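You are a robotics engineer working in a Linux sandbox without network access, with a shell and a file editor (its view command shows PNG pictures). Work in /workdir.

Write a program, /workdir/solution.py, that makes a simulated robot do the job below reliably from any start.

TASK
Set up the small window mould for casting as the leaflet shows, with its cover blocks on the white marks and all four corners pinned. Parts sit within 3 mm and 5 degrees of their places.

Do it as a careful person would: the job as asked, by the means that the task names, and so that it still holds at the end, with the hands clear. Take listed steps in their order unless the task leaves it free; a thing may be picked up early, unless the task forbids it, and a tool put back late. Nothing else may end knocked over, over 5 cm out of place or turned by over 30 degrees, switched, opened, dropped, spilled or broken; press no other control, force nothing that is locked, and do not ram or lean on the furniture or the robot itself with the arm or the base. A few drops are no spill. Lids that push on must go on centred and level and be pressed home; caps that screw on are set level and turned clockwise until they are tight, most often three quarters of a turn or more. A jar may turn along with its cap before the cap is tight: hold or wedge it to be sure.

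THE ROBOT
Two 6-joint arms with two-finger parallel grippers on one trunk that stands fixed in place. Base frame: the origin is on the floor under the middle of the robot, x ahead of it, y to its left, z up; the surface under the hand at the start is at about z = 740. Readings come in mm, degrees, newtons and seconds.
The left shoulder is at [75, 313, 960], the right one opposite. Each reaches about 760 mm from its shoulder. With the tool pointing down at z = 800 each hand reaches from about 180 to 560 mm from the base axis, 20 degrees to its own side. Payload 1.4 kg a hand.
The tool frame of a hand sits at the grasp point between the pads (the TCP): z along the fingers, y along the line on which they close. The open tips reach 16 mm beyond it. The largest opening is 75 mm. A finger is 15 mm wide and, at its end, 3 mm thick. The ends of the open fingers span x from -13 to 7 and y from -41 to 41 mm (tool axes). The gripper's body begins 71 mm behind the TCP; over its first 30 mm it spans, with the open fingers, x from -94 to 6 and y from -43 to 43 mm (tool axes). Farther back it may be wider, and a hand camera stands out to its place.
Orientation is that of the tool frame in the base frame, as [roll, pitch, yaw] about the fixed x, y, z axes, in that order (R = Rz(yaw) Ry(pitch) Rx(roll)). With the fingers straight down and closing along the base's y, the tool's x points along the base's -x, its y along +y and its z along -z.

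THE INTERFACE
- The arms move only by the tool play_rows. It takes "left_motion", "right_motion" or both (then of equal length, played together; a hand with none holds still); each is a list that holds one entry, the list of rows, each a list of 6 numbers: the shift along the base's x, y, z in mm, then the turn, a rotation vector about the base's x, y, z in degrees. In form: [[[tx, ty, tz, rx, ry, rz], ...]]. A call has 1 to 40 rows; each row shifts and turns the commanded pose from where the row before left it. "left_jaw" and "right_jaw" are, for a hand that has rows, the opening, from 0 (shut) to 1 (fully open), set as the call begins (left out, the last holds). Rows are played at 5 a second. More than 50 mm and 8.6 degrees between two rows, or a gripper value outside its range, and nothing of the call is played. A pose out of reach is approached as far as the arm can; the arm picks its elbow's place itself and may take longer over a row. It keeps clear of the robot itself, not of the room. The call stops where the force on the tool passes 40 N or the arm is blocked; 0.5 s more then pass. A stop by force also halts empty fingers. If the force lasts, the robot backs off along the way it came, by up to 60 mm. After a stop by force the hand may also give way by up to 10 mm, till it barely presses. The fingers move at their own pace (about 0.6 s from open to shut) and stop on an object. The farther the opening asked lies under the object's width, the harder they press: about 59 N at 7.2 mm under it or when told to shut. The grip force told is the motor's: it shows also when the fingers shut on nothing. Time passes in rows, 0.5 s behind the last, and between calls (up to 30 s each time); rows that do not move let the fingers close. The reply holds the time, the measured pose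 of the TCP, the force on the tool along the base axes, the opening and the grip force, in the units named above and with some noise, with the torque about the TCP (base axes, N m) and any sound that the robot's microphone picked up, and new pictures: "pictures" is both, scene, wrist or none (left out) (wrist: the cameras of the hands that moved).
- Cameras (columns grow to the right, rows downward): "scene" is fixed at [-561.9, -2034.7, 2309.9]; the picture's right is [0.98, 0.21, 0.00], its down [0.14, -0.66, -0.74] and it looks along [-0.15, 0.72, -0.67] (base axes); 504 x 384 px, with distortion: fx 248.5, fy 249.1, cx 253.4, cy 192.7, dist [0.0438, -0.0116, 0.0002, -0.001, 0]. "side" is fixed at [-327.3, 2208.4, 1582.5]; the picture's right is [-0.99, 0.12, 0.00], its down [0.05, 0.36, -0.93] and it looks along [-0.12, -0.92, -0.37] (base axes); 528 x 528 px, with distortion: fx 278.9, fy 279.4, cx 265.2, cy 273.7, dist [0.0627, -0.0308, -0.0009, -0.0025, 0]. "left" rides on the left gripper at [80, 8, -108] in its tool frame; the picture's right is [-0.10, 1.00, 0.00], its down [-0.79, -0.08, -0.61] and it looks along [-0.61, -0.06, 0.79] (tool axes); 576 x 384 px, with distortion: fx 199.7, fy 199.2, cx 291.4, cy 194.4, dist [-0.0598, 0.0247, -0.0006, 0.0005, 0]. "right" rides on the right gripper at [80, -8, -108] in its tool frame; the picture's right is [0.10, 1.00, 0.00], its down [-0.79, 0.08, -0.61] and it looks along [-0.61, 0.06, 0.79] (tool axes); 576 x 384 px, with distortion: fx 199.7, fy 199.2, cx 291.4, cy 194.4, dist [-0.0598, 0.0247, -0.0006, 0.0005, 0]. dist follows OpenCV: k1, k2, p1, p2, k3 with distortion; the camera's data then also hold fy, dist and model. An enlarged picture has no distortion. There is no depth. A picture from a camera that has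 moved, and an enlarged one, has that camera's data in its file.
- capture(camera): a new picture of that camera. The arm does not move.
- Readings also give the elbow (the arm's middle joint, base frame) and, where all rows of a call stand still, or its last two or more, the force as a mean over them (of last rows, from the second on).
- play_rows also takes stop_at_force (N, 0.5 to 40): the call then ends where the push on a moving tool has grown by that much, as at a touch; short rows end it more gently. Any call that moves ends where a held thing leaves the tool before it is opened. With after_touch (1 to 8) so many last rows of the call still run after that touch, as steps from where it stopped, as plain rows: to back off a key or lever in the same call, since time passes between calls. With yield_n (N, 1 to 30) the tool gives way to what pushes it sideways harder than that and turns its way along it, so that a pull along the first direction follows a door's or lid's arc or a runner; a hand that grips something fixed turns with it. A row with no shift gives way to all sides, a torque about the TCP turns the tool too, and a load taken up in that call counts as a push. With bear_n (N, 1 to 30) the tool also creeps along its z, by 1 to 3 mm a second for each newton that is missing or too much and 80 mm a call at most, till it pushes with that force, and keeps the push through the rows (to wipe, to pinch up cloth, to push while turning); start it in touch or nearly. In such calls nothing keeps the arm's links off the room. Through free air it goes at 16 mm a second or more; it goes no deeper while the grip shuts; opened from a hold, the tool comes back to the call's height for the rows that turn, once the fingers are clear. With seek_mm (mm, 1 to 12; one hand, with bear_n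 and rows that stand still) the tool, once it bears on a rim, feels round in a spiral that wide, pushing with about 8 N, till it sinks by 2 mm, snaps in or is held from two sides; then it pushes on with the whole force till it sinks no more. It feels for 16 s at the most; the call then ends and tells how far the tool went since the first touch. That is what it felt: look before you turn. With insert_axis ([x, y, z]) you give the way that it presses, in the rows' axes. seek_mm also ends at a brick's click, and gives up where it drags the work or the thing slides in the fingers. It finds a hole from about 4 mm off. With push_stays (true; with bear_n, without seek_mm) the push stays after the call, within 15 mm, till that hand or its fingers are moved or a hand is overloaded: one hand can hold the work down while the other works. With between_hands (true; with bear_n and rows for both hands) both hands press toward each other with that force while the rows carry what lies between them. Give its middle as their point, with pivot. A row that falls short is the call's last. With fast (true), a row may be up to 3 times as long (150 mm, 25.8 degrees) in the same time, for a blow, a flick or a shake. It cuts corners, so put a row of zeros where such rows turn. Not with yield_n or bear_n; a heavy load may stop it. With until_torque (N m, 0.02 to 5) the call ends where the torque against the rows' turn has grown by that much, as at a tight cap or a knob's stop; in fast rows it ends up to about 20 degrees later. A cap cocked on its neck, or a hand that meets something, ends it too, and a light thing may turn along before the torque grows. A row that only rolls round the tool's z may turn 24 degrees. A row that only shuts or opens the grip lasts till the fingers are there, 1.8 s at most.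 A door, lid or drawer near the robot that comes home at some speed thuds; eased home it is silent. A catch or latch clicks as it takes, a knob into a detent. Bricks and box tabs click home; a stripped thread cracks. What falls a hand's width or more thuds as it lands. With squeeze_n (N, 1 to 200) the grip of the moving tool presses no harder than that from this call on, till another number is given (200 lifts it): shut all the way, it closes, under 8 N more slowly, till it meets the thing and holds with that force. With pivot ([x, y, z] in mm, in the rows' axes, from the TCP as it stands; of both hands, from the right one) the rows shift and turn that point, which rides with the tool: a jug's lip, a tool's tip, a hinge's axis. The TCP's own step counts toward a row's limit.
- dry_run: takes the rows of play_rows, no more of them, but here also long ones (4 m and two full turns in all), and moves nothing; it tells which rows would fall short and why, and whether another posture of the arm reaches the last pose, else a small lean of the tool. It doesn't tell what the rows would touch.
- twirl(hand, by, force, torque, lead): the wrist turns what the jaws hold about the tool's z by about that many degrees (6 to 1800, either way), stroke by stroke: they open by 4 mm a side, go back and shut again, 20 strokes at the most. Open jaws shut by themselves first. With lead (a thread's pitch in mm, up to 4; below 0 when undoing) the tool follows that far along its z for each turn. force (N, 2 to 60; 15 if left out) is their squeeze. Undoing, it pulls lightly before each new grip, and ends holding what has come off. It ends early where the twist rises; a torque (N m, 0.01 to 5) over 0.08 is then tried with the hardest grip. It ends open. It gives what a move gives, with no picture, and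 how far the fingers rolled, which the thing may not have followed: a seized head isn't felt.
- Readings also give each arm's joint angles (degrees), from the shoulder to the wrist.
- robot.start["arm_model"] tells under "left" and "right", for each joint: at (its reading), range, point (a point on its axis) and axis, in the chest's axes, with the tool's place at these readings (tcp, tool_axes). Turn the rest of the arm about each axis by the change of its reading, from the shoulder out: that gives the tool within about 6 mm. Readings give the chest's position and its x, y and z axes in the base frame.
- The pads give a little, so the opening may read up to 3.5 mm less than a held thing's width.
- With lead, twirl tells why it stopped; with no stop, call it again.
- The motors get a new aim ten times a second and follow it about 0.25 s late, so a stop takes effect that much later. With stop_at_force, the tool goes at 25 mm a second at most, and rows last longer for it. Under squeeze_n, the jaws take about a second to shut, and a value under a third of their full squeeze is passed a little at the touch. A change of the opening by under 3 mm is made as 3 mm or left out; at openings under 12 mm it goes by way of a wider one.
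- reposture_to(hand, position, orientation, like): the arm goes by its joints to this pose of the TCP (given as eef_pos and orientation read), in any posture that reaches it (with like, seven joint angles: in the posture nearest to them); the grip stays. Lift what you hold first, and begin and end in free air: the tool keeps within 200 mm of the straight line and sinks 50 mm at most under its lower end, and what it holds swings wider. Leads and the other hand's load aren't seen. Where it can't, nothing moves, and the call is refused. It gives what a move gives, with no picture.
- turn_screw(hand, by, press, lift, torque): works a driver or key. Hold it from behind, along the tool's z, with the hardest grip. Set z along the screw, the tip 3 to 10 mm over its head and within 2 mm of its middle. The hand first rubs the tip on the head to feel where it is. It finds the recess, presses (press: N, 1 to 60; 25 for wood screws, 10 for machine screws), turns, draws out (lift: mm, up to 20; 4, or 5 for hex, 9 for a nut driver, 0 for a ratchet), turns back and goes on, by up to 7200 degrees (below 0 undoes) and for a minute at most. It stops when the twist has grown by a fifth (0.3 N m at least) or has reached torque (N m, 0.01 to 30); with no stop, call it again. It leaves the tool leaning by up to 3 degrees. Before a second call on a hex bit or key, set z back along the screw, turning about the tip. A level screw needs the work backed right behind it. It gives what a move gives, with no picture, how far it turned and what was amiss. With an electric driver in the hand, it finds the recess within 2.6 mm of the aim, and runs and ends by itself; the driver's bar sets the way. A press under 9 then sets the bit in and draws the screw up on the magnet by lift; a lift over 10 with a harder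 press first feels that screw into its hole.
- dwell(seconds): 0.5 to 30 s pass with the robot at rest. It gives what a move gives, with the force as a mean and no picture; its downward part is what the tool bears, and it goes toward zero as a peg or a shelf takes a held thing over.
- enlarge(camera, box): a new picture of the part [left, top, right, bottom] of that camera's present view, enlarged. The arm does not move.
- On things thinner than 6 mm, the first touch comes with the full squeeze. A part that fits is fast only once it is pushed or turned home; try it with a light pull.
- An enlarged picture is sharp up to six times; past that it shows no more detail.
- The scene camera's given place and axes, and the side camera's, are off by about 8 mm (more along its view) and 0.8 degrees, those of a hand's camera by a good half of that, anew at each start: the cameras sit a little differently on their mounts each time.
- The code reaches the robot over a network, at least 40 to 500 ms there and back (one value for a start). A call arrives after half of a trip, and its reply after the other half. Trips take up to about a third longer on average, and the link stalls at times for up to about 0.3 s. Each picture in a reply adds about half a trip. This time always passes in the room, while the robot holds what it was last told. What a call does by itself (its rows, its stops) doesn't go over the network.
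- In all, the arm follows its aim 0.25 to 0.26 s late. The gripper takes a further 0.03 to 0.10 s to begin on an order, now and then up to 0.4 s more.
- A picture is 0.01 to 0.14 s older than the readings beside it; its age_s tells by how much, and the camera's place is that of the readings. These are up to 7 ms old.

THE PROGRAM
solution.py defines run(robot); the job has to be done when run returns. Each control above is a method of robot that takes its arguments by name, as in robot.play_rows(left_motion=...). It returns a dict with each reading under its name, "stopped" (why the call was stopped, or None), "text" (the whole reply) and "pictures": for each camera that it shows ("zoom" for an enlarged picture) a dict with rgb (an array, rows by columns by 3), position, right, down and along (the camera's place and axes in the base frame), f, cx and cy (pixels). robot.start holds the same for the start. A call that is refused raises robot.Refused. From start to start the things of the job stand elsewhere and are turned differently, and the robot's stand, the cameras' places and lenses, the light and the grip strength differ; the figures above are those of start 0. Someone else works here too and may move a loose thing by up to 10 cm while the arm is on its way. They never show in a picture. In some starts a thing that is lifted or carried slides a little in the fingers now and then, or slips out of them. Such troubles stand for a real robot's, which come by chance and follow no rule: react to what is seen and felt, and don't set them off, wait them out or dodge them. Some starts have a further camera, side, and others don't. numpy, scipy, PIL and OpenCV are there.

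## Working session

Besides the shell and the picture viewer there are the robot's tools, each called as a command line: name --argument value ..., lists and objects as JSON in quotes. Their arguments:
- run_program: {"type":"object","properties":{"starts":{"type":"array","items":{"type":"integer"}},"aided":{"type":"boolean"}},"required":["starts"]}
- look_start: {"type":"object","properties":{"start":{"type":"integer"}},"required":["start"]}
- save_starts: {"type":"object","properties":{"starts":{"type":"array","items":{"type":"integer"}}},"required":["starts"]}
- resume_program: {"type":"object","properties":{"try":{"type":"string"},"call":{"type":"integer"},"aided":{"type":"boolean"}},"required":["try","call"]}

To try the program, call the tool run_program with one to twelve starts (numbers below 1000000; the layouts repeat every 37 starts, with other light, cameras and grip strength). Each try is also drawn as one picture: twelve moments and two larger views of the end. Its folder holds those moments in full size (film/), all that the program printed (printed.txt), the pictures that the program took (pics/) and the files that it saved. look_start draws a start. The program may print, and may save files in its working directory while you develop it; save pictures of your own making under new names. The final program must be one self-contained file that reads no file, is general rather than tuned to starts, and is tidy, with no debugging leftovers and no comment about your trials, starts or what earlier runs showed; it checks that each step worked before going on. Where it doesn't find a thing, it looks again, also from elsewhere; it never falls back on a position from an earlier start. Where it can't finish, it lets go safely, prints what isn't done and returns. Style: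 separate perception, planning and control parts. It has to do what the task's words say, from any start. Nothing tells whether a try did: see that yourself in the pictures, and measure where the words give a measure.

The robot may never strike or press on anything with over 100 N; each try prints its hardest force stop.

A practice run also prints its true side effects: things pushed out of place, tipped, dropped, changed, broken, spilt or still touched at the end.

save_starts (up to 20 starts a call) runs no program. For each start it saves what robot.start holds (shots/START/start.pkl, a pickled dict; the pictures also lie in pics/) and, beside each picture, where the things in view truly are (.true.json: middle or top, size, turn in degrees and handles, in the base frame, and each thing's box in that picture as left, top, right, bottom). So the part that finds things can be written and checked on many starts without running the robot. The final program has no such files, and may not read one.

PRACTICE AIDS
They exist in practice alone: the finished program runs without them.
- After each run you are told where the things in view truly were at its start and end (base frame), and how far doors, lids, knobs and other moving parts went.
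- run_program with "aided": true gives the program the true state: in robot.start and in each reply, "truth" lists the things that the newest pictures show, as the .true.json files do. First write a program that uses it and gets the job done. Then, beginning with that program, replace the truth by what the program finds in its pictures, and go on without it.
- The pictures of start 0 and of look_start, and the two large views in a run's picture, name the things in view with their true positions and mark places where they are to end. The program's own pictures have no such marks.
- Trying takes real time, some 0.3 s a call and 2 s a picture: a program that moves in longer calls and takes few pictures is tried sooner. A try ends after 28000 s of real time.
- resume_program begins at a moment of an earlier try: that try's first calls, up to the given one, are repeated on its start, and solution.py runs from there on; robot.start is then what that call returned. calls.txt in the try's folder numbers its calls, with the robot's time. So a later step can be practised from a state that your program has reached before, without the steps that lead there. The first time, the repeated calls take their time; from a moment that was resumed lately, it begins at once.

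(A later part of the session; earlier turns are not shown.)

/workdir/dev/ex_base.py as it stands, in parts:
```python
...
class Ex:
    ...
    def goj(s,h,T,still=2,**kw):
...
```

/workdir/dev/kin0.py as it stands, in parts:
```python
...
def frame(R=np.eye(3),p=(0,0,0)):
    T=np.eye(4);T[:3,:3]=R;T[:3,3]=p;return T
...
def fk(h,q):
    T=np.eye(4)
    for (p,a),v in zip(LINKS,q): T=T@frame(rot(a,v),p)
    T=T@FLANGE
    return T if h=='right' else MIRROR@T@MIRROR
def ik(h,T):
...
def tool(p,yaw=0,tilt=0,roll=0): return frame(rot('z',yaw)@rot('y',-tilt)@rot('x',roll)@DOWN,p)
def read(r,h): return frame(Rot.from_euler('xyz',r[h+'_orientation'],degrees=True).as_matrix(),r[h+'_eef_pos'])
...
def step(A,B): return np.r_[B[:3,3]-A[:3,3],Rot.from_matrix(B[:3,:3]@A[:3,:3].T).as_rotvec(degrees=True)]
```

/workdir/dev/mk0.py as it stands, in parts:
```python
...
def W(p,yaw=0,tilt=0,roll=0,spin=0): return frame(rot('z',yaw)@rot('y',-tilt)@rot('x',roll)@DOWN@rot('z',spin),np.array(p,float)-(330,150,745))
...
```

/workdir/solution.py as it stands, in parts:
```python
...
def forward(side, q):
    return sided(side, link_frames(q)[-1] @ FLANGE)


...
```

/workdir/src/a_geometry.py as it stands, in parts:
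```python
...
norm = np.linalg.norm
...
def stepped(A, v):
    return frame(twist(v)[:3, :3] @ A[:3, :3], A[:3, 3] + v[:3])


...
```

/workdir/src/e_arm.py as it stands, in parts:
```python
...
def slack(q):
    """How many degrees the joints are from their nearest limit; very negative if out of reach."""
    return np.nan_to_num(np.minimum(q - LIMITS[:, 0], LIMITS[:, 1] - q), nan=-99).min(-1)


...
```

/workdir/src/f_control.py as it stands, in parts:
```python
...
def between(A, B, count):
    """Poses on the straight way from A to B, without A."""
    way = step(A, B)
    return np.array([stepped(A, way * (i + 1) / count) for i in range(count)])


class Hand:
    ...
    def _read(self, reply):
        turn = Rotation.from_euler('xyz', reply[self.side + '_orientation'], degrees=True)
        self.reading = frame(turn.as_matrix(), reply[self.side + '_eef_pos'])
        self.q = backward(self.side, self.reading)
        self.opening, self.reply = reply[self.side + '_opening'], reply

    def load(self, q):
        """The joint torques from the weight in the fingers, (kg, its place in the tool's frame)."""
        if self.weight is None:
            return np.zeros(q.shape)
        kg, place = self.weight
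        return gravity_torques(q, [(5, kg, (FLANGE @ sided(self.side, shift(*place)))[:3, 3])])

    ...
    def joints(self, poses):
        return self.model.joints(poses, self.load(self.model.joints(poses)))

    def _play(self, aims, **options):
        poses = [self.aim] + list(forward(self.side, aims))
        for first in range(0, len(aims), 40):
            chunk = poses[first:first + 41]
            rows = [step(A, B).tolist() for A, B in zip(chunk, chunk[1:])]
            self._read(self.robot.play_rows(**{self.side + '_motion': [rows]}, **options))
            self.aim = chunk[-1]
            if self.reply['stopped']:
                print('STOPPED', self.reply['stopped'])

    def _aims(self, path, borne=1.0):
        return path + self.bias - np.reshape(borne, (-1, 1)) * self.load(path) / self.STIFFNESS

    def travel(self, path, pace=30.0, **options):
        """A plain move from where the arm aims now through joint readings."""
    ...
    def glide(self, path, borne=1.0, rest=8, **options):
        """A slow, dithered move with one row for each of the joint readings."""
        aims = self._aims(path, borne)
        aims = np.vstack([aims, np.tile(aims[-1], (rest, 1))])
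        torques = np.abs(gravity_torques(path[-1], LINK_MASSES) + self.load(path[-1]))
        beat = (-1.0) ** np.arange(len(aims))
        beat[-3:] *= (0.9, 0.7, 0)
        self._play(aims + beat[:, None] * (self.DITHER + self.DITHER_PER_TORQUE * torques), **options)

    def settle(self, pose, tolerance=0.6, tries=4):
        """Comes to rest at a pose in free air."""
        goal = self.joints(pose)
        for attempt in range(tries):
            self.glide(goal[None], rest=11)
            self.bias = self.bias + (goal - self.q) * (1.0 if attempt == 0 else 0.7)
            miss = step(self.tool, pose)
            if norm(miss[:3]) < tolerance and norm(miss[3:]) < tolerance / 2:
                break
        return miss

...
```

```bash
cd /workdir; export OMP_NUM_THREADS=1; grep -v '^ ' runs/015_start0/log.txt | cut -c1-130; cat > dev/c4.py <<'E'
import sys; sys.path.insert(0,'dev')
from lib import *
D=pickle.load(open('runs/015_start0/data.pkl','rb'))
for k,g in itertools.groupby(D,lambda d:d[:4]):
    g=list(g); print(k,'free rms',np.sqrt(np.mean([d[6]**2 for d in g[:-4]],0))[:3] if len(g)>4 else '', ' | '.join(f'{d[4]}:{d[5][2,3]+5:.1f} r{norm(d[6][3:]):.1f}' for d in g[-5:]),'dq',g[-1][7]-g[-1][8])
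E
python dev/c4.py
```

```text
0 0 0 25 settled [-0.66  0.84  0.58 -0.07 -0.26  0.14] bias [ 0.05 -0.42  0.48 -0.44  0.23 -0.  ]
0 0 0 75 settled [-1.65  0.43 -1.38  0.11 -0.04  0.04] bias [ 0.02 -0.16  0.21 -0.34  0.1   0.15]
0 0 0 0 settled [ 1.58  1.08  2.71  0.01 -0.06  0.04] bias [ 0.26 -0.3  -0.14 -0.08  0.26  0.4 ]
0 20 0 25 settled [-1.07  2.28 -1.73 -0.01  0.31  0.07] bias [ 0.4  -0.24  0.1  -0.07  0.36  0.37]
0 35 0 25 settled [ 1.72 -0.5  -1.02 -0.13 -0.33 -0.1 ] bias [ 0.25  0.3  -0.33 -0.35  0.5   0.34]
0 45 0 25 settled [-0.02 -0.45 -0.99 -0.03  0.07 -0.05] bias [ 0.11 -0.08 -0.01 -0.22  0.29  0.28]
0 52 0 25 settled [-0.33 -0.85  0.61 -0.06 -0.05 -0.14] bias [ 0.19 -0.01  0.06 -0.55  0.32  0.21]
0 60 0 25 settled [-0.09  0.16  1.51  0.09 -0.18  0.07] bias [ 0.2   0.02  0.16 -0.39  0.22  0.24]
0 70 0 25 settled [ 0.74 -1.62  1.35 -0.03 -0.19  0.03] bias [ 0.15  0.35 -0.27 -0.7   0.43  0.22]
no 0 80 0 [  2.01  64.61 120.96 -87.54  91.13  -5.47]
-90 -20 0 25 settled [ 1.29 -0.45 -0.32  0.   -0.17 -0.15] bias [ 0.16  0.25 -0.37 -0.18  0.1   0.29]
-90 -32 0 25 settled [ 1.6  -1.03 -0.36 -0.05 -0.2   0.01] bias [ 0.06  0.04 -0.13 -0.2   0.03  0.06]
-90 -42 0 25 settled [-0.18 -0.11 -2.93  0.01  0.27 -0.09] bias [ 0.07  0.59 -0.62  0.08 -0.02  0.09]
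no -90 -55 0 [-17.57  94.89  25.82  81.09  37.09  54.54]
0 30 90 25 settled [ 0.08  1.4  -0.07  0.13  0.    0.1 ] bias [ 0.17  0.4  -0.58  0.07  0.03  0.16]
0 50 90 25 settled [ 1.16 -1.52  0.46  0.03 -0.07  0.03] bias [-0.09  0.31 -0.36 -0.07 -0.15 -0.01]
0 65 90 25 settled [ 1.49  0.37  1.29 -0.06 -0.19  0.  ] bias [-0.07  0.18 -0.71  0.27 -0.12 -0.02]
no 0 80 90 [ -4.77  74.42 114.07 -90.44  84.49  83.4 ]
0 65 -90 25 settled [-1.52 -0.21 -4.08 -0.02  0.49  0.05] bias [ 0.04  0.61 -0.18 -0.65  0.13 -0.06]
no 0 80 -90 [  8.86  74.23 113.4  -89.49  97.85 -94.31]
0 65 45 25 settled [ 0.81  0.08  2.14 -0.01 -0.22  0.11] bias [ 0.08  0.17 -0.32 -0.    0.05 -0.02]
0 65 -45 25 settled [-0.51 -1.09 -0.68 -0.01  0.29 -0.07] bias [ 0.    0.72 -0.53 -0.67  0.33 -0.06]
0 30 90 75 settled [ 1.41 -1.08  1.44 -0.03 -0.31  0.02] bias [ 0.06  0.41 -0.51 -0.06 -0.08 -0.34]
0 65 90 75 settled [-0.4  -1.32 -1.07  0.33  0.13 -0.04] bias [-0.08  0.22 -0.38 -0.02 -0.23 -0.17]
no 0 80 90 [ -4.77  74.42 114.07 -90.44  84.49  83.4 ]
(0, 0, 0, 25) free rms [1.43 0.45 1.88] 22:23.2 r0.3 | 18:19.1 r0.5 | 14:18.6 r0.4 | 10:18.5 r0.8 | 6:18.2 r0.7 dq [-0.09 -1.72  0.41  0.69 -0.07 -0.35]
(0, 0, 0, 75) free rms [0.32 1.32 1.37] 30:30.6 r0.4 | 26:26.4 r0.1 | 22:25.9 r0.4 | 18:19.6 r0.5 | 14:18.8 r0.4 dq [-0.08 -0.57 -0.08  0.21  0.06 -0.14]
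(0, 0, 0, 0) free rms [1.89 0.81 5.28] 26:31.8 r0.4 | 22:22.2 r0.3 | 18:21.1 r0.4 | 14:18.8 r0.3 | 10:18.7 r0.7 dq [ 0.22 -1.23  0.23  0.25  0.04  0.16]
(0, 20, 0, 25) free rms [1.43 0.82 0.98] 32:33.3 r0.3 | 28:29.4 r0.2 | 24:25.8 r0.1 | 20:21.7 r0.2 | 16:20.9 r0.5 dq [ 0.4  -0.32 -0.51  0.39  0.4   0.26]
(0, 35, 0, 25) free rms [2.46 0.97 0.77] 26:25.8 r0.3 | 22:23.1 r0.2 | 18:20.2 r0.8 | 14:19.5 r1.0 | 10:19.1 r1.5 dq [ 0.22 -0.84 -0.14 -0.53  0.35  0.21]
(0, 45, 0, 25) free rms [0.88 0.6  1.46] 26:27.6 r0.4 | 22:22.2 r0.3 | 18:19.8 r0.5 | 14:18.7 r0.7 | 10:18.5 r1.0 dq [-0.05 -1.04  0.17 -0.11 -0.04 -0.04]
(0, 52, 0, 25) free rms [0.95 1.08 1.99] 32:31.5 r0.1 | 28:27.4 r0.2 | 24:26.1 r0.6 | 20:22.2 r0.3 | 16:18.2 r0.2 dq [ 0.06 -0.45  0.37 -0.07  0.   -0.04]
(0, 60, 0, 25) free rms [1.17 1.89 1.04] 35:35.0 r0.4 | 31:31.0 r0.3 | 27:29.1 r0.3 | 23:29.1 r0.4 | 19:28.9 r0.4 dq [ 0.01 -1.77  0.38  1.13 -0.23  0.04]
(0, 70, 0, 25) free rms [0.8  2.07 0.78] 78:77.2 r0.1 | 74:75.1 r0.3 | 70:73.2 r0.8 | 66:68.6 r0.5 | 62:63.7 r0.4 dq [-0.03  0.   -0.08 -0.36 -0.04  0.01]
(-90, -20, 0, 25) free rms [1.15 1.3  1.37] 24:24.9 r0.2 | 20:20.8 r0.5 | 16:20.6 r0.7 | 12:20.1 r0.7 | 8:19.9 r1.2 dq [-0.13 -1.59  0.4   0.1  -0.56  0.23]
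(-90, -32, 0, 25) free rms  38:39.5 r0.3 | 34:36.9 r0.3 | 30:32.7 r0.5 | 26:27.5 r0.4 dq [-0.   -0.13 -0.15 -0.05 -0.03 -0.15]
(-90, -42, 0, 25) free rms [1.06 0.36 2.95] 32:29.8 r0.2 | 28:28.2 r0.1 | 24:29.1 r0.6 | 20:28.1 r1.1 | 16:27.7 r1.2 dq [-0.09 -1.57  0.28 -0.07 -0.3   0.42]
(0, 30, 90, 25) free rms [0.5  1.38 1.15] 28:26.4 r0.2 | 24:24.8 r0.2 | 20:24.9 r0.6 | 16:24.4 r0.6 | 12:23.7 r0.8 dq [ 0.21 -1.38 -0.18  0.94 -0.38  0.11]
(0, 50, 90, 25) free rms [0.74 0.71 1.64] 44:45.6 r0.2 | 40:39.7 r0.3 | 36:37.6 r0.4 | 32:34.4 r0.1 | 28:30.2 r0.4 dq [-0.15 -0.19 -0.18  0.18 -0.42 -0.17]
(0, 65, 90, 25) free rms  53:54.9 r0.1 | 49:51.6 r0.5 | 45:46.6 r0.2 dq [-0.15 -0.13 -0.28  0.31 -0.01  0.09]
(0, 65, -90, 25) free rms [2.37 0.88 1.91] 29:26.5 r0.2 | 25:24.4 r0.1 | 21:24.1 r0.5 | 17:22.8 r0.8 | 13:22.5 r1.4 dq [-0.27 -1.    0.7  -1.11 -0.34 -0.18]
(0, 65, 45, 25) free rms  68:71.4 r0.3 | 64:66.6 r0.4 | 60:61.6 r0.3 dq [ 0.04 -0.29  0.31 -0.25  0.03 -0.08]
(0, 65, -45, 25) free rms [0.84 0.9  1.12] 28:29.0 r0.3 | 24:23.6 r0.2 | 20:23.4 r0.7 | 16:23.0 r1.2 | 12:22.7 r1.7 dq [-0.21 -0.96  0.41 -1.19 -0.13 -0.14]
(0, 30, 90, 75) free rms [0.91 1.27 0.71] 42:42.1 r0.4 | 38:38.5 r0.3 | 34:36.9 r0.5 | 30:37.5 r0.9 | 26:36.8 r0.9 dq [ 0.05 -1.26 -0.07  0.46 -0.17 -0.22]
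(0, 65, 90, 75) free rms [0.83 1.16 1.69] 53:55.4 r0.4 | 49:49.9 r0.3 | 45:47.4 r0.4 | 41:46.4 r0.8 | 37:46.1 r1.5 dq [-0.27 -0.79  0.45 -1.02 -0.78  0.29]
```

```bash
cd /workdir; export OMP_NUM_THREADS=1; cat > dev/e9.py <<'E'
def patterns(tau):
    old=np.array([.8,1.5,1.2,1.2,1.2,1.2]); cur=np.array([.55,.35+.095*tau,.62,.46,.5,.38]); anti=np.array([1,1,-1,1,1,1])
    alt=lambda env:np.asarray(env)[:,None]*((-1.)**np.arange(len(env)))[:,None]
    sq=lambda env:np.asarray(env)[:,None]*((-1.)**(np.arange(len(env))//2))[:,None]
    L=np.linspace
    seq=np.stack([np.clip(L(1.5,e,24),0,9) for e in(0,-.5,0,.2,.2,.2)],1)*((-1.)**np.arange(24))[:,None]
    return {'old31':alt(L(.8,0,31))*old,'old13':alt(L(1,0,13))*old,'const_anti':alt([1]*9+[.9,.7])*cur*anti,'const_in':alt([1]*9+[.9,.7])*cur,
     'dec20_anti':alt(L(1.5,0,20))*cur*anti,'dec20_in':alt(L(1.5,0,20))*cur,'dec14_in':alt(L(1.3,.3,14))*cur,'dec14_in2':alt(L(2,.3,14))*cur,
     'seq24':seq*cur,'sq24':sq(L(1.2,.2,24))*cur,'dec38_in':alt(L(1.5,.2,38))*cur,'dec20_j3':alt(L(1.5,0,20))*cur*[1,1,1.6,1.4,1,1]}
def run(robot):
    import io,contextlib
    rng=np.random.default_rng(1); log=[]
    with open('log.txt','w') as f, contextlib.redirect_stdout(f):
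        e=Ex(robot); st={}
        def play(qs):
            kw={}
            for h in('left','right'):
                Ts=[fk(h,q) for q in [st['q']]+list(qs)]
                kw[h+'_motion']=[[step(a,b).tolist() for a,b in zip(Ts,Ts[1:])]]
            try: r=robot.play_rows(**kw)
            except robot.Refused as x: print('refused',x); return None
            for h in('left','right'): e.cmd[h]=fk(h,qs[-1])
            st['q']=qs[-1]; e.r=r
            if r['stopped'] or 'reach' in r['text']: print(r['text'])
            return np.array([ik(h,read(r,h)) for h in('left','right')])
        for ip,(p,yaw,tilt,tau) in enumerate((([330,-250,900],0,0,6.5),([520,-250,870],20,20,10.5),([660,-300,880],0,45,12.5))):
            e.goj('right',tool(p,yaw,tilt)); e.goj('left',tool([p[0],-p[1],p[2]],-yaw,tilt))
            q0=ik('right',e.cmd['right']); st['q']=q0
            for name,P in patterns(tau).items():
                for rep in range(4):
                    s=rng.choice([-1,1],6) if rep%2==0 else -s
                    play([q0+s*1.,q0+s*2.,q0+s*2.,q0+s*1,q0]); t=e.r['t']
                    m=play(list(q0+P)+[q0])
                    if m is not None: log.append((ip,name,q0,m,e.r['t']-t))
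    pickle.dump(log,open('data.pkl','wb'))
E
cat dev/kin0.py dev/ex_base.py dev/e9.py > solution.py;  python -c "import solution; print('ok')"
cat > dev/c5.py <<'E'
import sys; sys.path.insert(0,'dev')
from lib import *
R={}
for f in sorted(glob.glob(f'runs/{sys.argv[1]}_start*/data.pkl')):
    L=pickle.load(open(f,'rb'))
    for ip in range(3):
        S=[l for l in L if l[0]==ip]
        for a in range(2):
            q=np.array([l[3][a] for l in S]); med=np.median(q,0); P=forward('right',q)[:,:3,3]-forward('right',med)[:3,3]
            for l,dq,p in zip(S,q-med,P): R.setdefault(l[1],[]).append((ip,dq,p,l[4]))
for k,v in R.items():
    n=np.array([norm(x[2]) for x in v]); ip=np.array([x[0] for x in v])
    print(f'{k:11}',np.array([np.sqrt(np.mean(n[ip==i]**2)) for i in range(3)]),'max',n.max().round(1),'xyz',np.sqrt(np.mean([x[2]**2 for x in v],0)),'q',np.sqrt(np.mean([x[1]**2 for x in v],0)),'t',np.mean([x[3] for x in v]).round(1))
E
```

```text
ok
```

run_program --starts '[0,3]' --aided true

```text
start 0: the program ran to its end; ended at 752 s after 294 calls; force stops 0; side effects: none; picture: runs/016_start0/film.png
truly, at the start (base frame, mm): cover block middle [469.0, -389.0, 748.0], turned -109.0 degrees; cover block middle [468.0, -134.0, 748.0], turned 119.0 degrees; cover block middle [503.0, -193.0, 748.0], turned 153.0 degrees; cover block middle [374.0, -412.0, 748.0], turned 154.0 degrees; short grille bar middle [259.0, -112.0, 762.0], turned 9.0 degrees; short grille bar middle [265.0, -150.0, 762.0], turned 9.0 degrees; short grille bar middle [271.0, -187.0, 762.0], turned 9.0 degrees; short grille bar middle [277.0, -225.0, 762.0], turned 9.0 degrees; ribbed rod middle [282.0, -262.0, 759.0], turned 9.0 degrees; ribbed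 rod middle [288.0, -300.0, 759.0], turned 9.0 degrees; core frame middle [613.0, 76.0, 749.0], turned -91.0 degrees; long mould wall middle [363.0, 503.0, 765.0], turned -4.0 degrees; long mould wall middle [369.0, 589.0, 765.0], turned 180.0 degrees; short mould wall middle [326.0, 393.0, 767.0], turned 6.0 degrees; short mould wall middle [320.0, 448.0, 767.0], turned 0.0 degrees; corner pin middle [405.0, 652.0, 749.0], turned -30.0 degrees
truly, at the end (base frame, mm): cover block middle [469.0, -389.0, 748.0], turned -109.0 degrees; cover block middle [468.0, -134.0, 748.0], turned 119.0 degrees; cover block middle [503.0, -193.0, 748.0], turned 153.0 degrees; short grille bar middle [259.0, -112.0, 762.0], turned 9.0 degrees; short grille bar middle [265.0, -150.0, 762.0], turned 9.0 degrees; short grille bar middle [271.0, -187.0, 762.0], turned 9.0 degrees; short grille bar middle [277.0, -225.0, 762.0], turned 9.0 degrees; ribbed rod middle [282.0, -262.0, 759.0], turned 9.0 degrees; ribbed rod middle [288.0, -300.0, 759.0], turned 9.0 degrees; core frame middle [613.0, 76.0, 749.0], turned -91.0 degrees; long mould wall middle [363.0, 503.0, 765.0], turned -4.0 degrees; long mould wall middle [369.0, 589.0, 765.0], turned 180.0 degrees; short mould wall middle [326.0, 393.0, 767.0], turned 6.0 degrees; short mould wall middle [320.0, 448.0, 767.0], turned 0.0 degrees; corner pin middle [405.0, 652.0, 749.0], turned -30.0 degrees; corner pin middle [651.0, 529.0, 749.0], turned 87.0 degrees

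start 3: the program ran to its end; ended at 838 s after 294 calls; force stops 0; side effects: none; picture: runs/016_start3/film.png
truly, at the start (base frame, mm): cover block middle [536.0, -469.0, 748.0], turned -152.0 degrees; cover block middle [405.0, -507.0, 748.0], turned -169.0 degrees; cover block middle [539.0, -231.0, 748.0], turned -25.0 degrees; cover block middle [630.0, -272.0, 748.0], turned -103.0 degrees; short grille bar middle [382.0, -228.0, 762.0], turned -2.0 degrees; short grille bar middle [380.0, -266.0, 762.0], turned -2.0 degrees; short grille bar middle [379.0, -303.0, 762.0], turned -2.0 degrees; short grille bar middle [378.0, -341.0, 762.0], turned -2.0 degrees; ribbed rod middle [377.0, -379.0, 759.0], turned -2.0 degrees; ribbed rod middle [375.0, -417.0, 759.0], turned -2.0 degrees; core frame middle [692.0, 44.0, 749.0], turned -83.0 degrees; long mould wall middle [439.0, 532.0, 765.0], turned 18.0 degrees; long mould wall middle [439.0, 426.0, 765.0], turned 179.0 degrees; short mould wall middle [419.0, 240.0, 767.0], turned 2.0 degrees; short mould wall middle [388.0, 325.0, 767.0], turned 6.0 degrees; corner pin middle [726.0, 270.0, 749.0], turned -7.0 degrees
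truly, at the end (base frame, mm): cover block middle [536.0, -469.0, 748.0], turned -152.0 degrees; cover block middle [539.0, -231.0, 748.0], turned -25.0 degrees; cover block middle [630.0, -272.0, 748.0], turned -103.0 degrees; short grille bar middle [382.0, -228.0, 762.0], turned -2.0 degrees; short grille bar middle [380.0, -266.0, 762.0], turned -2.0 degrees; short grille bar middle [379.0, -303.0, 762.0], turned -2.0 degrees; short grille bar middle [378.0, -341.0, 762.0], turned -2.0 degrees; ribbed rod middle [377.0, -379.0, 759.0], turned -2.0 degrees; ribbed rod middle [375.0, -417.0, 759.0], turned -2.0 degrees; core frame middle [692.0, 44.0, 749.0], turned -83.0 degrees; long mould wall middle [439.0, 532.0, 765.0], turned 18.0 degrees; long mould wall middle [439.0, 426.0, 765.0], turned 179.0 degrees; short mould wall middle [419.0, 240.0, 767.0], turned 2.0 degrees; short mould wall middle [388.0, 325.0, 767.0], turned 6.0 degrees; corner pin middle [726.0, 270.0, 749.0], turned -7.0 degrees; corner pin middle [585.0, 270.0, 749.0], turned -166.0 degrees
```

```bash
cd /workdir; export OMP_NUM_THREADS=1; python dev/c5.py 016; grep -c refused runs/016_start0/log.txt
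```

```text
old31       [1.08 2.68 3.03] max 6.8 xyz [0.98 1.15 1.88] q [0.15 0.23 0.38 0.3  0.11 0.13] t 7.2
old13       [1.49 2.58  nan] max 4.6 xyz [1.05 1.22 1.37] q [0.17 0.29 0.4  0.26 0.08 0.21] t 3.5
const_anti  [1.19 2.07 2.3 ] max 5.0 xyz [0.99 0.9  1.37] q [0.11 0.16 0.32 0.23 0.1  0.16] t 3.2
const_in    [1.42 2.53 3.34] max 7.0 xyz [1.26 1.26 1.83] q [0.15 0.27 0.42 0.29 0.12 0.16] t 3.2
dec20_anti  [1.15 1.53 2.67] max 5.2 xyz [0.83 0.7  1.56] q [0.08 0.22 0.34 0.24 0.07 0.11] t 5.0
dec20_in    [1.08 2.17  nan] max 3.8 xyz [0.81 0.74 1.31] q [0.11 0.2  0.25 0.17 0.08 0.15] t 4.9
dec14_in    [1.14 2.2   nan] max 3.8 xyz [0.83 1.28 0.85] q [0.17 0.16 0.25 0.17 0.08 0.19] t 3.8
dec14_in2   [1.28  nan  nan] max 2.1 xyz [0.97 0.63 0.56] q [0.1  0.15 0.22 0.1  0.04 0.21] t 3.8
seq24       [1.17 2.35  nan] max 3.7 xyz [0.87 1.08 1.24] q [0.13 0.16 0.31 0.26 0.07 0.16] t 5.8
sq24        [1.44 3.03  nan] max 4.8 xyz [1.44 1.   1.6 ] q [0.13 0.33 0.76 0.56 0.18 0.13] t 5.8
dec38_in    [1.55 3.1   nan] max 6.7 xyz [1.27 0.81 1.94] q [0.15 0.36 0.85 0.72 0.24 0.19] t 8.6
dec20_j3    [2.59  nan  nan] max 3.8 xyz [0.82 1.09 2.2 ] q [0.32 0.18 0.34 0.53 0.27 0.35] t 4.9
40
numpy/_core/fromnumeric.py:3860: RuntimeWarning: Mean of empty slice.
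  return _methods._mean(a, axis=axis, dtype=dtype,
numpy/_core/_methods.py:144: RuntimeWarning: invalid value encountered in scalar divide
  ret = ret.dtype.type(ret / rcount)
```

```bash
cd /workdir; export OMP_NUM_THREADS=1; cat > dev/c6.py <<'E'
import sys; sys.path.insert(0,'dev')
from lib import *
L=pickle.load(open('runs/016_start0/data.pkl','rb'))
for l in L:
    if l[0]==1: print(f'{l[1]:11}',*[step(forward('right',l[2]),forward('right',l[3][a])) for a in (0,1)])
E
python dev/c6.py; sed -n 100,104p runs/016_start0/calls.txt | cut -c1-400
```

```text
old31       [-2.   -2.2  -1.2   0.11  0.79  0.13] [-0.4  -1.6   2.2   0.16  0.38 -0.1 ]
old31       [-2.9  -2.3  -0.    0.2   0.82 -0.03] [ 0.1  -3.1   3.3   0.23  0.19  0.  ]
old31       [-1.2  -2.3   1.3   0.25  0.41  0.14] [-0.1  -1.4   2.7   0.35  0.13  0.04]
old31       [-4.   -2.5  -3.5   0.28  1.16  0.03] [-0.1  -2.6   2.9   0.26  0.1   0.  ]
old13       [-1.4  -1.6   3.7   0.41  0.25  0.07] [ 0.7  -0.4   4.    0.26  0.1   0.4 ]
old13       [ 0.4  -2.9   4.6   0.39  0.03  0.24] [-1.4  -3.1   1.3   0.27  0.63 -0.03]
old13       [-0.9  -2.3   2.3   0.25  0.41  0.44] [-1.   -1.5   3.2   0.2   0.28  0.2 ]
old13       [-1.   -0.8   1.4   0.16  0.38  0.1 ] [-0.2  -1.4  -1.1   0.11  0.79  0.23]
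const_anti  [-1.8  -1.9   1.3   0.06  0.66  0.1 ] [ 0.3  -1.    0.3   0.22  0.5   0.04]
const_anti  [-0.3  -2.3   0.3   0.22  0.5   0.04] [-0.8  -1.8  -0.5   0.27  0.63  0.07]
const_anti  [-1.   -2.2   0.3   0.22  0.5   0.04] [-0.3   0.3   1.4   0.34  0.44 -0.03]
const_anti  [-0.8  -2.1   0.8   0.22  0.5   0.04] [-1.4  -0.4   0.3   0.2   0.82  0.17]
const_in    [-2.4  -4.1   1.3   0.24  0.73  0.27] [-3.6  -2.8   1.2   0.15  0.69 -0.07]
const_in    [-2.   -1.1   1.7   0.22  0.5   0.04] [-0.3  -2.1   0.3   0.43  0.47  0.1 ]
const_in    [-2.6  -0.6   1.7   0.17  0.91  0.17] [0.4  0.8  0.2  0.16 0.38 0.2 ]
const_in    [-1.2  -1.2  -0.5   0.24  0.73  0.27] [-2.2  -2.6   2.8   0.27  0.63  0.17]
dec20_anti  [-1.   -2.2   1.2   0.22  0.5   0.24] [ 0.1  -0.8   2.8   0.25  0.41  0.24]
dec20_anti  [-0.6  -1.5   2.7   0.22  0.5   0.24] [ 0.5  -1.7   0.6   0.25  0.41  0.04]
dec20_anti  [ 0.1  -0.1   1.7   0.23  0.19  0.2 ] [ 0.2  -1.7   1.8   0.22  0.5   0.14]
dec20_anti  [ 0.2  -0.4   1.4   0.22  0.5   0.34] [-0.7   0.4   2.5   0.18  0.6   0.14]
dec20_in    [-1.4  -0.5  -2.7   0.28  1.17  0.13] [ 0.3  -0.3   1.8   0.27  0.63 -0.03]
dec20_in    [ 0.4   0.4   2.7   0.31  0.54 -0.13] [-0.2  -0.1  -0.    0.33  0.76 -0.1 ]
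dec20_in    [0.9  0.5  4.2  0.23 0.19 0.3 ] [-0.2   0.3  -0.3   0.11  0.79  0.13]
dec20_in    [1.7  0.1  0.1  0.43 0.47 0.1 ] [0.1  0.3  1.8  0.36 0.66 0.1 ]
dec14_in    [-0.3  -0.5   0.7   0.2   0.82  0.07] [-0.5   1.8   0.8   0.48  0.6   0.14]
dec14_in    [-1.1   1.3   0.1   0.31  0.54  0.07] [ 0.9   1.4   3.6   0.29  0.32 -0.06]
dec14_in    [-1.2   1.6   1.4   0.22  0.5   0.24] [-0.2   0.7   1.7   0.27  0.63  0.17]
dec14_in    [0.9  2.   3.3  0.29 0.32 0.14] [1.4  1.   0.7  0.36 0.66 0.  ]
seq24       [-0.4   1.   -0.2   0.27  0.63  0.07] [0.   0.8  2.   0.27 0.63 0.07]
seq24       [0.2  1.4  3.8  0.5  0.29 0.3 ] [0.2  1.1  4.9  0.43 0.47 0.1 ]
seq24       [1.3  0.3  3.1  0.32 0.22 0.14] [1.   1.1  2.6  0.3  0.54 0.27]
seq24       [-0.3   1.3   1.5   0.36  0.66  0.1 ] [0.5  0.7  4.3  0.31 0.54 0.07]
sq24        [0.7  0.6  3.6  0.39 0.57 0.3 ] [ 2.5  -0.    4.    0.28  0.32  0.24]
sq24        [ 2.1  -0.1   4.5   0.34  0.44  0.07] [1.3  2.5  1.   0.32 0.76 0.4 ]
sq24        [1.4  0.7  2.3  0.45 0.69 0.14] [1.8  0.9  5.7  0.27 0.63 0.07]
sq24        [0.8  0.7  1.8  0.38 0.88 0.24] [2.2  0.6  3.8  0.36 0.66 0.2 ]
dec38_in    [1.7  0.5  7.1  0.48 0.6  0.34] [2.3  1.   3.5  0.45 0.7  0.24]
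dec38_in    [-0.2   0.6   1.9   0.44  1.01  0.17] [0.8  0.6  1.8  0.38 0.88 0.24]
dec38_in    [1.8  1.   2.6  0.41 0.79 0.14] [-0.5   0.4  -1.4   0.46  1.23  0.3 ]
dec38_in    [1.9  1.   5.2  0.46 0.38 0.3 ] [2.   0.6  3.4  0.32 0.76 0.3 ]
100 317.7 s play_rows
101 319.3 s play_rows
102 326.3 s play_rows
103 327.9 s play_rows
104 334.9 s play_rows
```

```bash
cd /workdir; export OMP_NUM_THREADS=1; python - <<'E'
s=open('dev/e9.py').read()
a=s.index("    return {'old31'"); b=s.index("def run")
s=s[:a]+'''    c=cur*anti; e=[1]*9+[.9,.7]
    return {'base':alt(e)*c,'x.85':alt(e)*c*.85,'x1.2':alt(e)*c*1.2,'j3+':alt(e)*c*[1,1,1.3,1,1,1],'j3-':alt(e)*c*[1,1,.75,1,1,1],'j4anti':alt(e)*c*[1,1,1,-1,1,1],
     'j2+':alt(e)*c*[1,1.25,1,1,1,1],'long':alt([1]*19+[.9,.7])*c,'notail':alt([1]*11+[.5])*c,'slope':alt(list(L(1.3,.8,16))+[.45])*c,'slopej4':alt(list(L(1.3,.8,16))+[.45])*c*[1.2,1,1,-1,1,1]}
'''+s[b:]
s=s.replace("""                Ts=[fk(h,q) for q in [st['q']]+list(qs)]
                kw[h+'_motion']=[[step(a,b).tolist() for a,b in zip(Ts,Ts[1:])]]""","""                A=e.cmd[h]; rows=[]
                for q in qs:
                    v=step(A,fk(h,q)).round(1); rows.append(v.tolist()); A=frame(Rot.from_rotvec(v[3:],degrees=True).as_matrix()@A[:3,:3],A[:3,3]+v[:3])
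                kw[h+'_motion']=[rows]; end[h]=A""").replace("kw={}","kw={}; end={}").replace("e.cmd[h]=fk(h,qs[-1])","e.cmd[h]=end[h]").replace("for name,P in patterns(tau).items():\n                for rep in range(4):","for rep,(name,P) in [(r,x) for r in range(4) for x in patterns(tau).items()]:\n                if 1:").replace("s=rng.choice([-1,1],6) if rep%2==0 else -s","s=rng.choice([-1,1],6)")
open('dev/e10.py','w').write(s)
E
cat dev/kin0.py dev/ex_base.py dev/e10.py > solution.py;  python -c "import solution; print('ok')"
```

```text
ok
```

run_program --starts '[0,3]' --aided true

```text
start 0: the program ran to its end; ended at 682 s after 270 calls; force stops 0; side effects: none; picture: runs/017_start0/film.png
truly, at the start (base frame, mm): cover block middle [469.0, -389.0, 748.0], turned -109.0 degrees; cover block middle [468.0, -134.0, 748.0], turned 119.0 degrees; cover block middle [503.0, -193.0, 748.0], turned 153.0 degrees; cover block middle [374.0, -412.0, 748.0], turned 154.0 degrees; short grille bar middle [259.0, -112.0, 762.0], turned 9.0 degrees; short grille bar middle [265.0, -150.0, 762.0], turned 9.0 degrees; short grille bar middle [271.0, -187.0, 762.0], turned 9.0 degrees; short grille bar middle [277.0, -225.0, 762.0], turned 9.0 degrees; ribbed rod middle [282.0, -262.0, 759.0], turned 9.0 degrees; ribbed rod middle [288.0, -300.0, 759.0], turned 9.0 degrees; core frame middle [613.0, 76.0, 749.0], turned -91.0 degrees; long mould wall middle [363.0, 503.0, 765.0], turned -4.0 degrees; long mould wall middle [369.0, 589.0, 765.0], turned 180.0 degrees; short mould wall middle [326.0, 393.0, 767.0], turned 6.0 degrees; short mould wall middle [320.0, 448.0, 767.0], turned 0.0 degrees; corner pin middle [405.0, 652.0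, 749.0], turned -30.0 degrees
truly, at the end (base frame, mm): cover block middle [469.0, -389.0, 748.0], turned -109.0 degrees; cover block middle [468.0, -134.0, 748.0], turned 119.0 degrees; cover block middle [503.0, -193.0, 748.0], turned 153.0 degrees; short grille bar middle [259.0, -112.0, 762.0], turned 9.0 degrees; short grille bar middle [265.0, -150.0, 762.0], turned 9.0 degrees; short grille bar middle [271.0, -187.0, 762.0], turned 9.0 degrees; short grille bar middle [277.0, -225.0, 762.0], turned 9.0 degrees; ribbed rod middle [282.0, -262.0, 759.0], turned 9.0 degrees; ribbed rod middle [288.0, -300.0, 759.0], turned 9.0 degrees; core frame middle [613.0, 76.0, 749.0], turned -91.0 degrees; long mould wall middle [363.0, 503.0, 765.0], turned -4.0 degrees; long mould wall middle [369.0, 589.0, 765.0], turned 180.0 degrees; short mould wall middle [326.0, 393.0, 767.0], turned 6.0 degrees; short mould wall middle [320.0, 448.0, 767.0], turned 0.0 degrees; corner pin middle [405.0, 652.0, 749.0], turned -30.0 degrees; corner pin middle [651.0, 529.0, 749.0], turned 87.0 degrees

start 3: the program ran to its end; ended at 763 s after 270 calls; force stops 0; side effects: none; picture: runs/017_start3/film.png
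truly, at the start (base frame, mm): cover block middle [536.0, -469.0, 748.0], turned -152.0 degrees; cover block middle [405.0, -507.0, 748.0], turned -169.0 degrees; cover block middle [539.0, -231.0, 748.0], turned -25.0 degrees; cover block middle [630.0, -272.0, 748.0], turned -103.0 degrees; short grille bar middle [382.0, -228.0, 762.0], turned -2.0 degrees; short grille bar middle [380.0, -266.0, 762.0], turned -2.0 degrees; short grille bar middle [379.0, -303.0, 762.0], turned -2.0 degrees; short grille bar middle [378.0, -341.0, 762.0], turned -2.0 degrees; ribbed rod middle [377.0, -379.0, 759.0], turned -2.0 degrees; ribbed rod middle [375.0, -417.0, 759.0], turned -2.0 degrees; core frame middle [692.0, 44.0, 749.0], turned -83.0 degrees; long mould wall middle [439.0, 532.0, 765.0], turned 18.0 degrees; long mould wall middle [439.0, 426.0, 765.0], turned 179.0 degrees; short mould wall middle [419.0, 240.0, 767.0], turned 2.0 degrees; short mould wall middle [388.0, 325.0, 767.0], turned 6.0 degrees; corner pin middle [726.0, 270.0, 749.0], turned -7.0 degrees
truly, at the end (base frame, mm): cover block middle [536.0, -469.0, 748.0], turned -152.0 degrees; cover block middle [539.0, -231.0, 748.0], turned -25.0 degrees; cover block middle [630.0, -272.0, 748.0], turned -103.0 degrees; short grille bar middle [382.0, -228.0, 762.0], turned -2.0 degrees; short grille bar middle [380.0, -266.0, 762.0], turned -2.0 degrees; short grille bar middle [379.0, -303.0, 762.0], turned -2.0 degrees; short grille bar middle [378.0, -341.0, 762.0], turned -2.0 degrees; ribbed rod middle [377.0, -379.0, 759.0], turned -2.0 degrees; ribbed rod middle [375.0, -417.0, 759.0], turned -2.0 degrees; core frame middle [692.0, 44.0, 749.0], turned -83.0 degrees; long mould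 wall middle [439.0, 532.0, 765.0], turned 18.0 degrees; long mould wall middle [439.0, 426.0, 765.0], turned 179.0 degrees; short mould wall middle [419.0, 240.0, 767.0], turned 2.0 degrees; short mould wall middle [388.0, 325.0, 767.0], turned 6.0 degrees; corner pin middle [726.0, 270.0, 749.0], turned -7.0 degrees; corner pin middle [585.0, 270.0, 749.0], turned -166.0 degrees
```

```bash
cd /workdir; export OMP_NUM_THREADS=1; python dev/c5.py 017 2>/dev/null; grep -c refused runs/017_start0/log.txt; sed -i 's/016_/017_/; s/l\[0\]==1/l[0]==1 and l[1] in("base","long","slope")/' dev/c6.py; python dev/c6.py
```

```text
base        [1.25 1.67 1.87] max 4.4 xyz [0.93 0.74 1.1 ] q [0.11 0.18 0.31 0.21 0.1  0.11] t 3.2
x.85        [1.08 1.31 2.69] max 6.9 xyz [0.87 0.71 1.45] q [0.09 0.2  0.29 0.23 0.1  0.11] t 3.2
x1.2        [0.89 1.48 2.13] max 4.3 xyz [0.73 0.9  1.08] q [0.11 0.15 0.24 0.2  0.1  0.12] t 3.1
j3+         [1.05 1.36 2.51] max 4.4 xyz [0.79 0.63 1.44] q [0.09 0.17 0.27 0.2  0.1  0.12] t 3.2
j3-         [1.32 1.09 1.94] max 4.1 xyz [0.74 0.66 1.12] q [0.09 0.16 0.26 0.21 0.1  0.09] t 3.2
j4anti      [0.87 1.95 2.66] max 5.4 xyz [1.1  0.7  1.48] q [0.1  0.2  0.3  0.21 0.13 0.12] t 3.2
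j2+         [1.05 1.36 2.2 ] max 3.9 xyz [0.99 0.77 1.01] q [0.1  0.21 0.33 0.17 0.09 0.11] t 3.2
long        [1.02 1.4  1.88] max 3.8 xyz [0.8  0.76 0.97] q [0.1  0.15 0.28 0.21 0.1  0.11] t 5.2
notail      [1.27 1.15 2.56] max 4.8 xyz [0.87 0.71 1.38] q [0.09 0.2  0.28 0.18 0.09 0.1 ] t 3.4
slope       [0.8  1.31 2.11] max 4.8 xyz [0.82 0.66 1.08] q [0.09 0.13 0.21 0.15 0.07 0.1 ] t 4.4
slopej4     [0.97 1.3  1.95] max 4.4 xyz [0.72 0.46 1.19] q [0.06 0.15 0.24 0.22 0.09 0.09] t 4.3
0
base        [-0.3  -0.1  -0.3  -0.16  0.16  0.07] [-2.4  -0.3  -3.3   0.1   0.57 -0.1 ]
long        [-2.2   0.8  -2.6  -0.07  0.19 -0.1 ] [-1.3   0.5  -0.3   0.02  0.22  0.13]
slope       [ 0.1  -1.   -1.4  -0.03  0.09 -0.1 ] [-0.8  -1.8  -0.8   0.04  0.44 -0.13]
base        [-1.9   0.   -1.7  -0.19  0.25 -0.03] [-1.4   0.   -0.2   0.02  0.22  0.13]
long        [-0.5  -1.9  -1.6   0.02  0.22 -0.07] [-2.    1.2  -0.   -0.05  0.41  0.03]
slope       [-0.9  -0.8  -1.8  -0.03  0.09  0.1 ] [-0.8   0.1  -0.3  -0.07  0.19  0.1 ]
base        [-1.5   0.4  -0.7   0.14  0.16  0.07] [ 0.7  -1.9  -1.1   0.02  0.22  0.03]
long        [-1.8   0.8  -1.1   0.05  0.13  0.03] [-1.3  -0.6  -1.8   0.04  0.44 -0.03]
slope       [-0.7   0.3  -0.5  -0.03  0.09  0.  ] [-0.2  -0.8  -1.9  -0.14  0.38  0.  ]
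base        [-1.4   1.4  -1.   -0.12  0.06  0.17] [ 0.1  -1.4  -1.    0.02  0.22 -0.17]
long        [ 0.1  -0.5  -0.4  -0.12  0.06  0.07] [-0.3   0.7   0.8  -0.1   0.28  0.  ]
slope       [-3.   -0.4  -1.6  -0.14  0.38 -0.1 ] [-2.    0.    0.1   0.07  0.35 -0.13]
```

```bash
cd /workdir; export OMP_NUM_THREADS=1; python - <<'E'
s=open('src/f_control.py').read()
a=s.index("    def _play("); b=s.index("    def _aims(")
s=s[:a]+'''    def _play(self, aims, **options):
        for first in range(0, len(aims), 40):
            rows = []
            for pose in forward(self.side, aims[first:first + 40]):
                rows.append(step(self.aim, pose).round(1))
                self.aim = stepped(self.aim, rows[-1])
            self._read(self.robot.play_rows(**{self.side + '_motion': [np.array(rows).tolist()]}, **options))
            if self.reply['stopped']:
                print('STOPPED', self.reply['stopped'])

'''+s[b:]
s=s.replace("""        beat = (-1.0) ** np.arange(len(aims))
        beat[-3:] *= (0.9, 0.7, 0)
""","""        beat = (-1.0) ** np.arange(len(aims)) * np.r_[np.linspace(1.25, 0.8, len(aims) - 2), 0.45, 0]
""").replace("rest=11)","rest=14)").replace("(1.0 if attempt == 0 else 0.7)","(0.8 if attempt == 0 else 0.5)").replace("tolerance=0.6, tries=4","tolerance=1.0, tries=4")
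open('src/f_control.py','w').write(s)
E
cat > dev/e11.py <<'E'
def experiment(robot,H,data):
    a=H['right']
    def probe(tag,T,jaw,top,low):
        if slack(a.joints(T(low)))<0 or slack(a.joints(T(top+50)))<0: print('no',tag,a.joints(T(low))); return
        a.travel(a.joints(T(top+50)),right_jaw=jaw/75); a.travel(a.joints(T(top)))
        m=a.settle(T(top)); z=top; got=[]
        while z>low:
            a.glide(a.joints(between(T(z),T(z-5),3)),rest=7); z-=5
            e=step(T(z),a.tool); got.append((z,a.tool,e)); data.append((tag,z,a.tool,e))
            if e[2]>6 or norm(e[:2])>6: break
        print(tag,' | '.join(f'{z}: {t[2,3]+5:.1f} xy {e[0]:.1f},{e[1]:.1f} r{norm(e[3:]):.1f}' for z,t,e in got[-4:]))
        a.travel(a.joints(between(T(z),T(top+50),3)))
    probe('vertical',lambda z:W((540,-290,740+z),-90,0),25,30,0)
    for t in (-25,-32,-38,-44,-48): probe(('in',t),lambda z:W((530,-280,740+z),-90,t),25,45,0)
    for t in (54,58,64,70): probe(('out',t),lambda z:W((600,-290,740+z),0,t),25,30+(t-54)*2.5,0)
    a.travel(a.joints(W((400,-100,900),60)))
    # core end wall: outer face at y=40, top at 777; tool x points to -y for yaw 90
    for d in (11,15,20,25,31,38): probe(('far',d),lambda z:W((330,40-d,740+z),90,0),25,60,20)
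    for d in (10,13): probe(('near',d),lambda z:W((330,43+d,740+z),90,0),25,60,20)
    for d in (16,20,25): probe(('near30',d),lambda z:W((330,43+d,740+z),90,30),25,60,20)
    for d in (17,20,23,26,30): probe(('side',d),lambda z:W((330,40-d,740+z),0,0),20,60,20)
    for d in (25,32,39): probe(('side30',d),lambda z:W((330,40-d,740+z),0,0,25),20,65,25)
E
python dev/mk0.py dev/e11.py && python -c "import solution; print('ok')"
```

```text
ok
```

run_program --starts '[0]' --aided true

```text
start 0: the program ran to its end; ended at 982 s after 373 calls; force stops 0; side effects: none; picture: runs/018_start0/film.png
truly, at the start (base frame, mm): cover block middle [469.0, -389.0, 748.0], turned -109.0 degrees; cover block middle [468.0, -134.0, 748.0], turned 119.0 degrees; cover block middle [503.0, -193.0, 748.0], turned 153.0 degrees; cover block middle [374.0, -412.0, 748.0], turned 154.0 degrees; short grille bar middle [259.0, -112.0, 762.0], turned 9.0 degrees; short grille bar middle [265.0, -150.0, 762.0], turned 9.0 degrees; short grille bar middle [271.0, -187.0, 762.0], turned 9.0 degrees; short grille bar middle [277.0, -225.0, 762.0], turned 9.0 degrees; ribbed rod middle [282.0, -262.0, 759.0], turned 9.0 degrees; ribbed rod middle [288.0, -300.0, 759.0], turned 9.0 degrees; core frame middle [613.0, 76.0, 749.0], turned -91.0 degrees; long mould wall middle [363.0, 503.0, 765.0], turned -4.0 degrees; long mould wall middle [369.0, 589.0, 765.0], turned 180.0 degrees; short mould wall middle [326.0, 393.0, 767.0], turned 6.0 degrees; short mould wall middle [320.0, 448.0, 767.0], turned 0.0 degrees; corner pin middle [405.0, 652.0, 749.0], turned -30.0 degrees
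truly, at the end (base frame, mm): cover block middle [469.0, -389.0, 748.0], turned -109.0 degrees; cover block middle [468.0, -134.0, 748.0], turned 119.0 degrees; cover block middle [503.0, -193.0, 748.0], turned 153.0 degrees; short grille bar middle [259.0, -112.0, 762.0], turned 9.0 degrees; short grille bar middle [265.0, -150.0, 762.0], turned 9.0 degrees; short grille bar middle [271.0, -187.0, 762.0], turned 9.0 degrees; short grille bar middle [277.0, -225.0, 762.0], turned 9.0 degrees; ribbed rod middle [282.0, -262.0, 759.0], turned 9.0 degrees; ribbed rod middle [288.0, -300.0, 759.0], turned 9.0 degrees; core frame middle [613.0, 76.0, 749.0], turned -91.0 degrees; long mould wall middle [363.0, 503.0, 765.0], turned -4.0 degrees; long mould wall middle [369.0, 589.0, 765.0], turned 180.0 degrees; short mould wall middle [326.0, 393.0, 767.0], turned 6.0 degrees; short mould wall middle [320.0, 448.0, 767.0], turned 0.0 degrees; corner pin middle [405.0, 652.0, 749.0], turned -30.0 degrees; corner pin middle [563.0, 276.0, 749.0], turned 94.0 degrees
```

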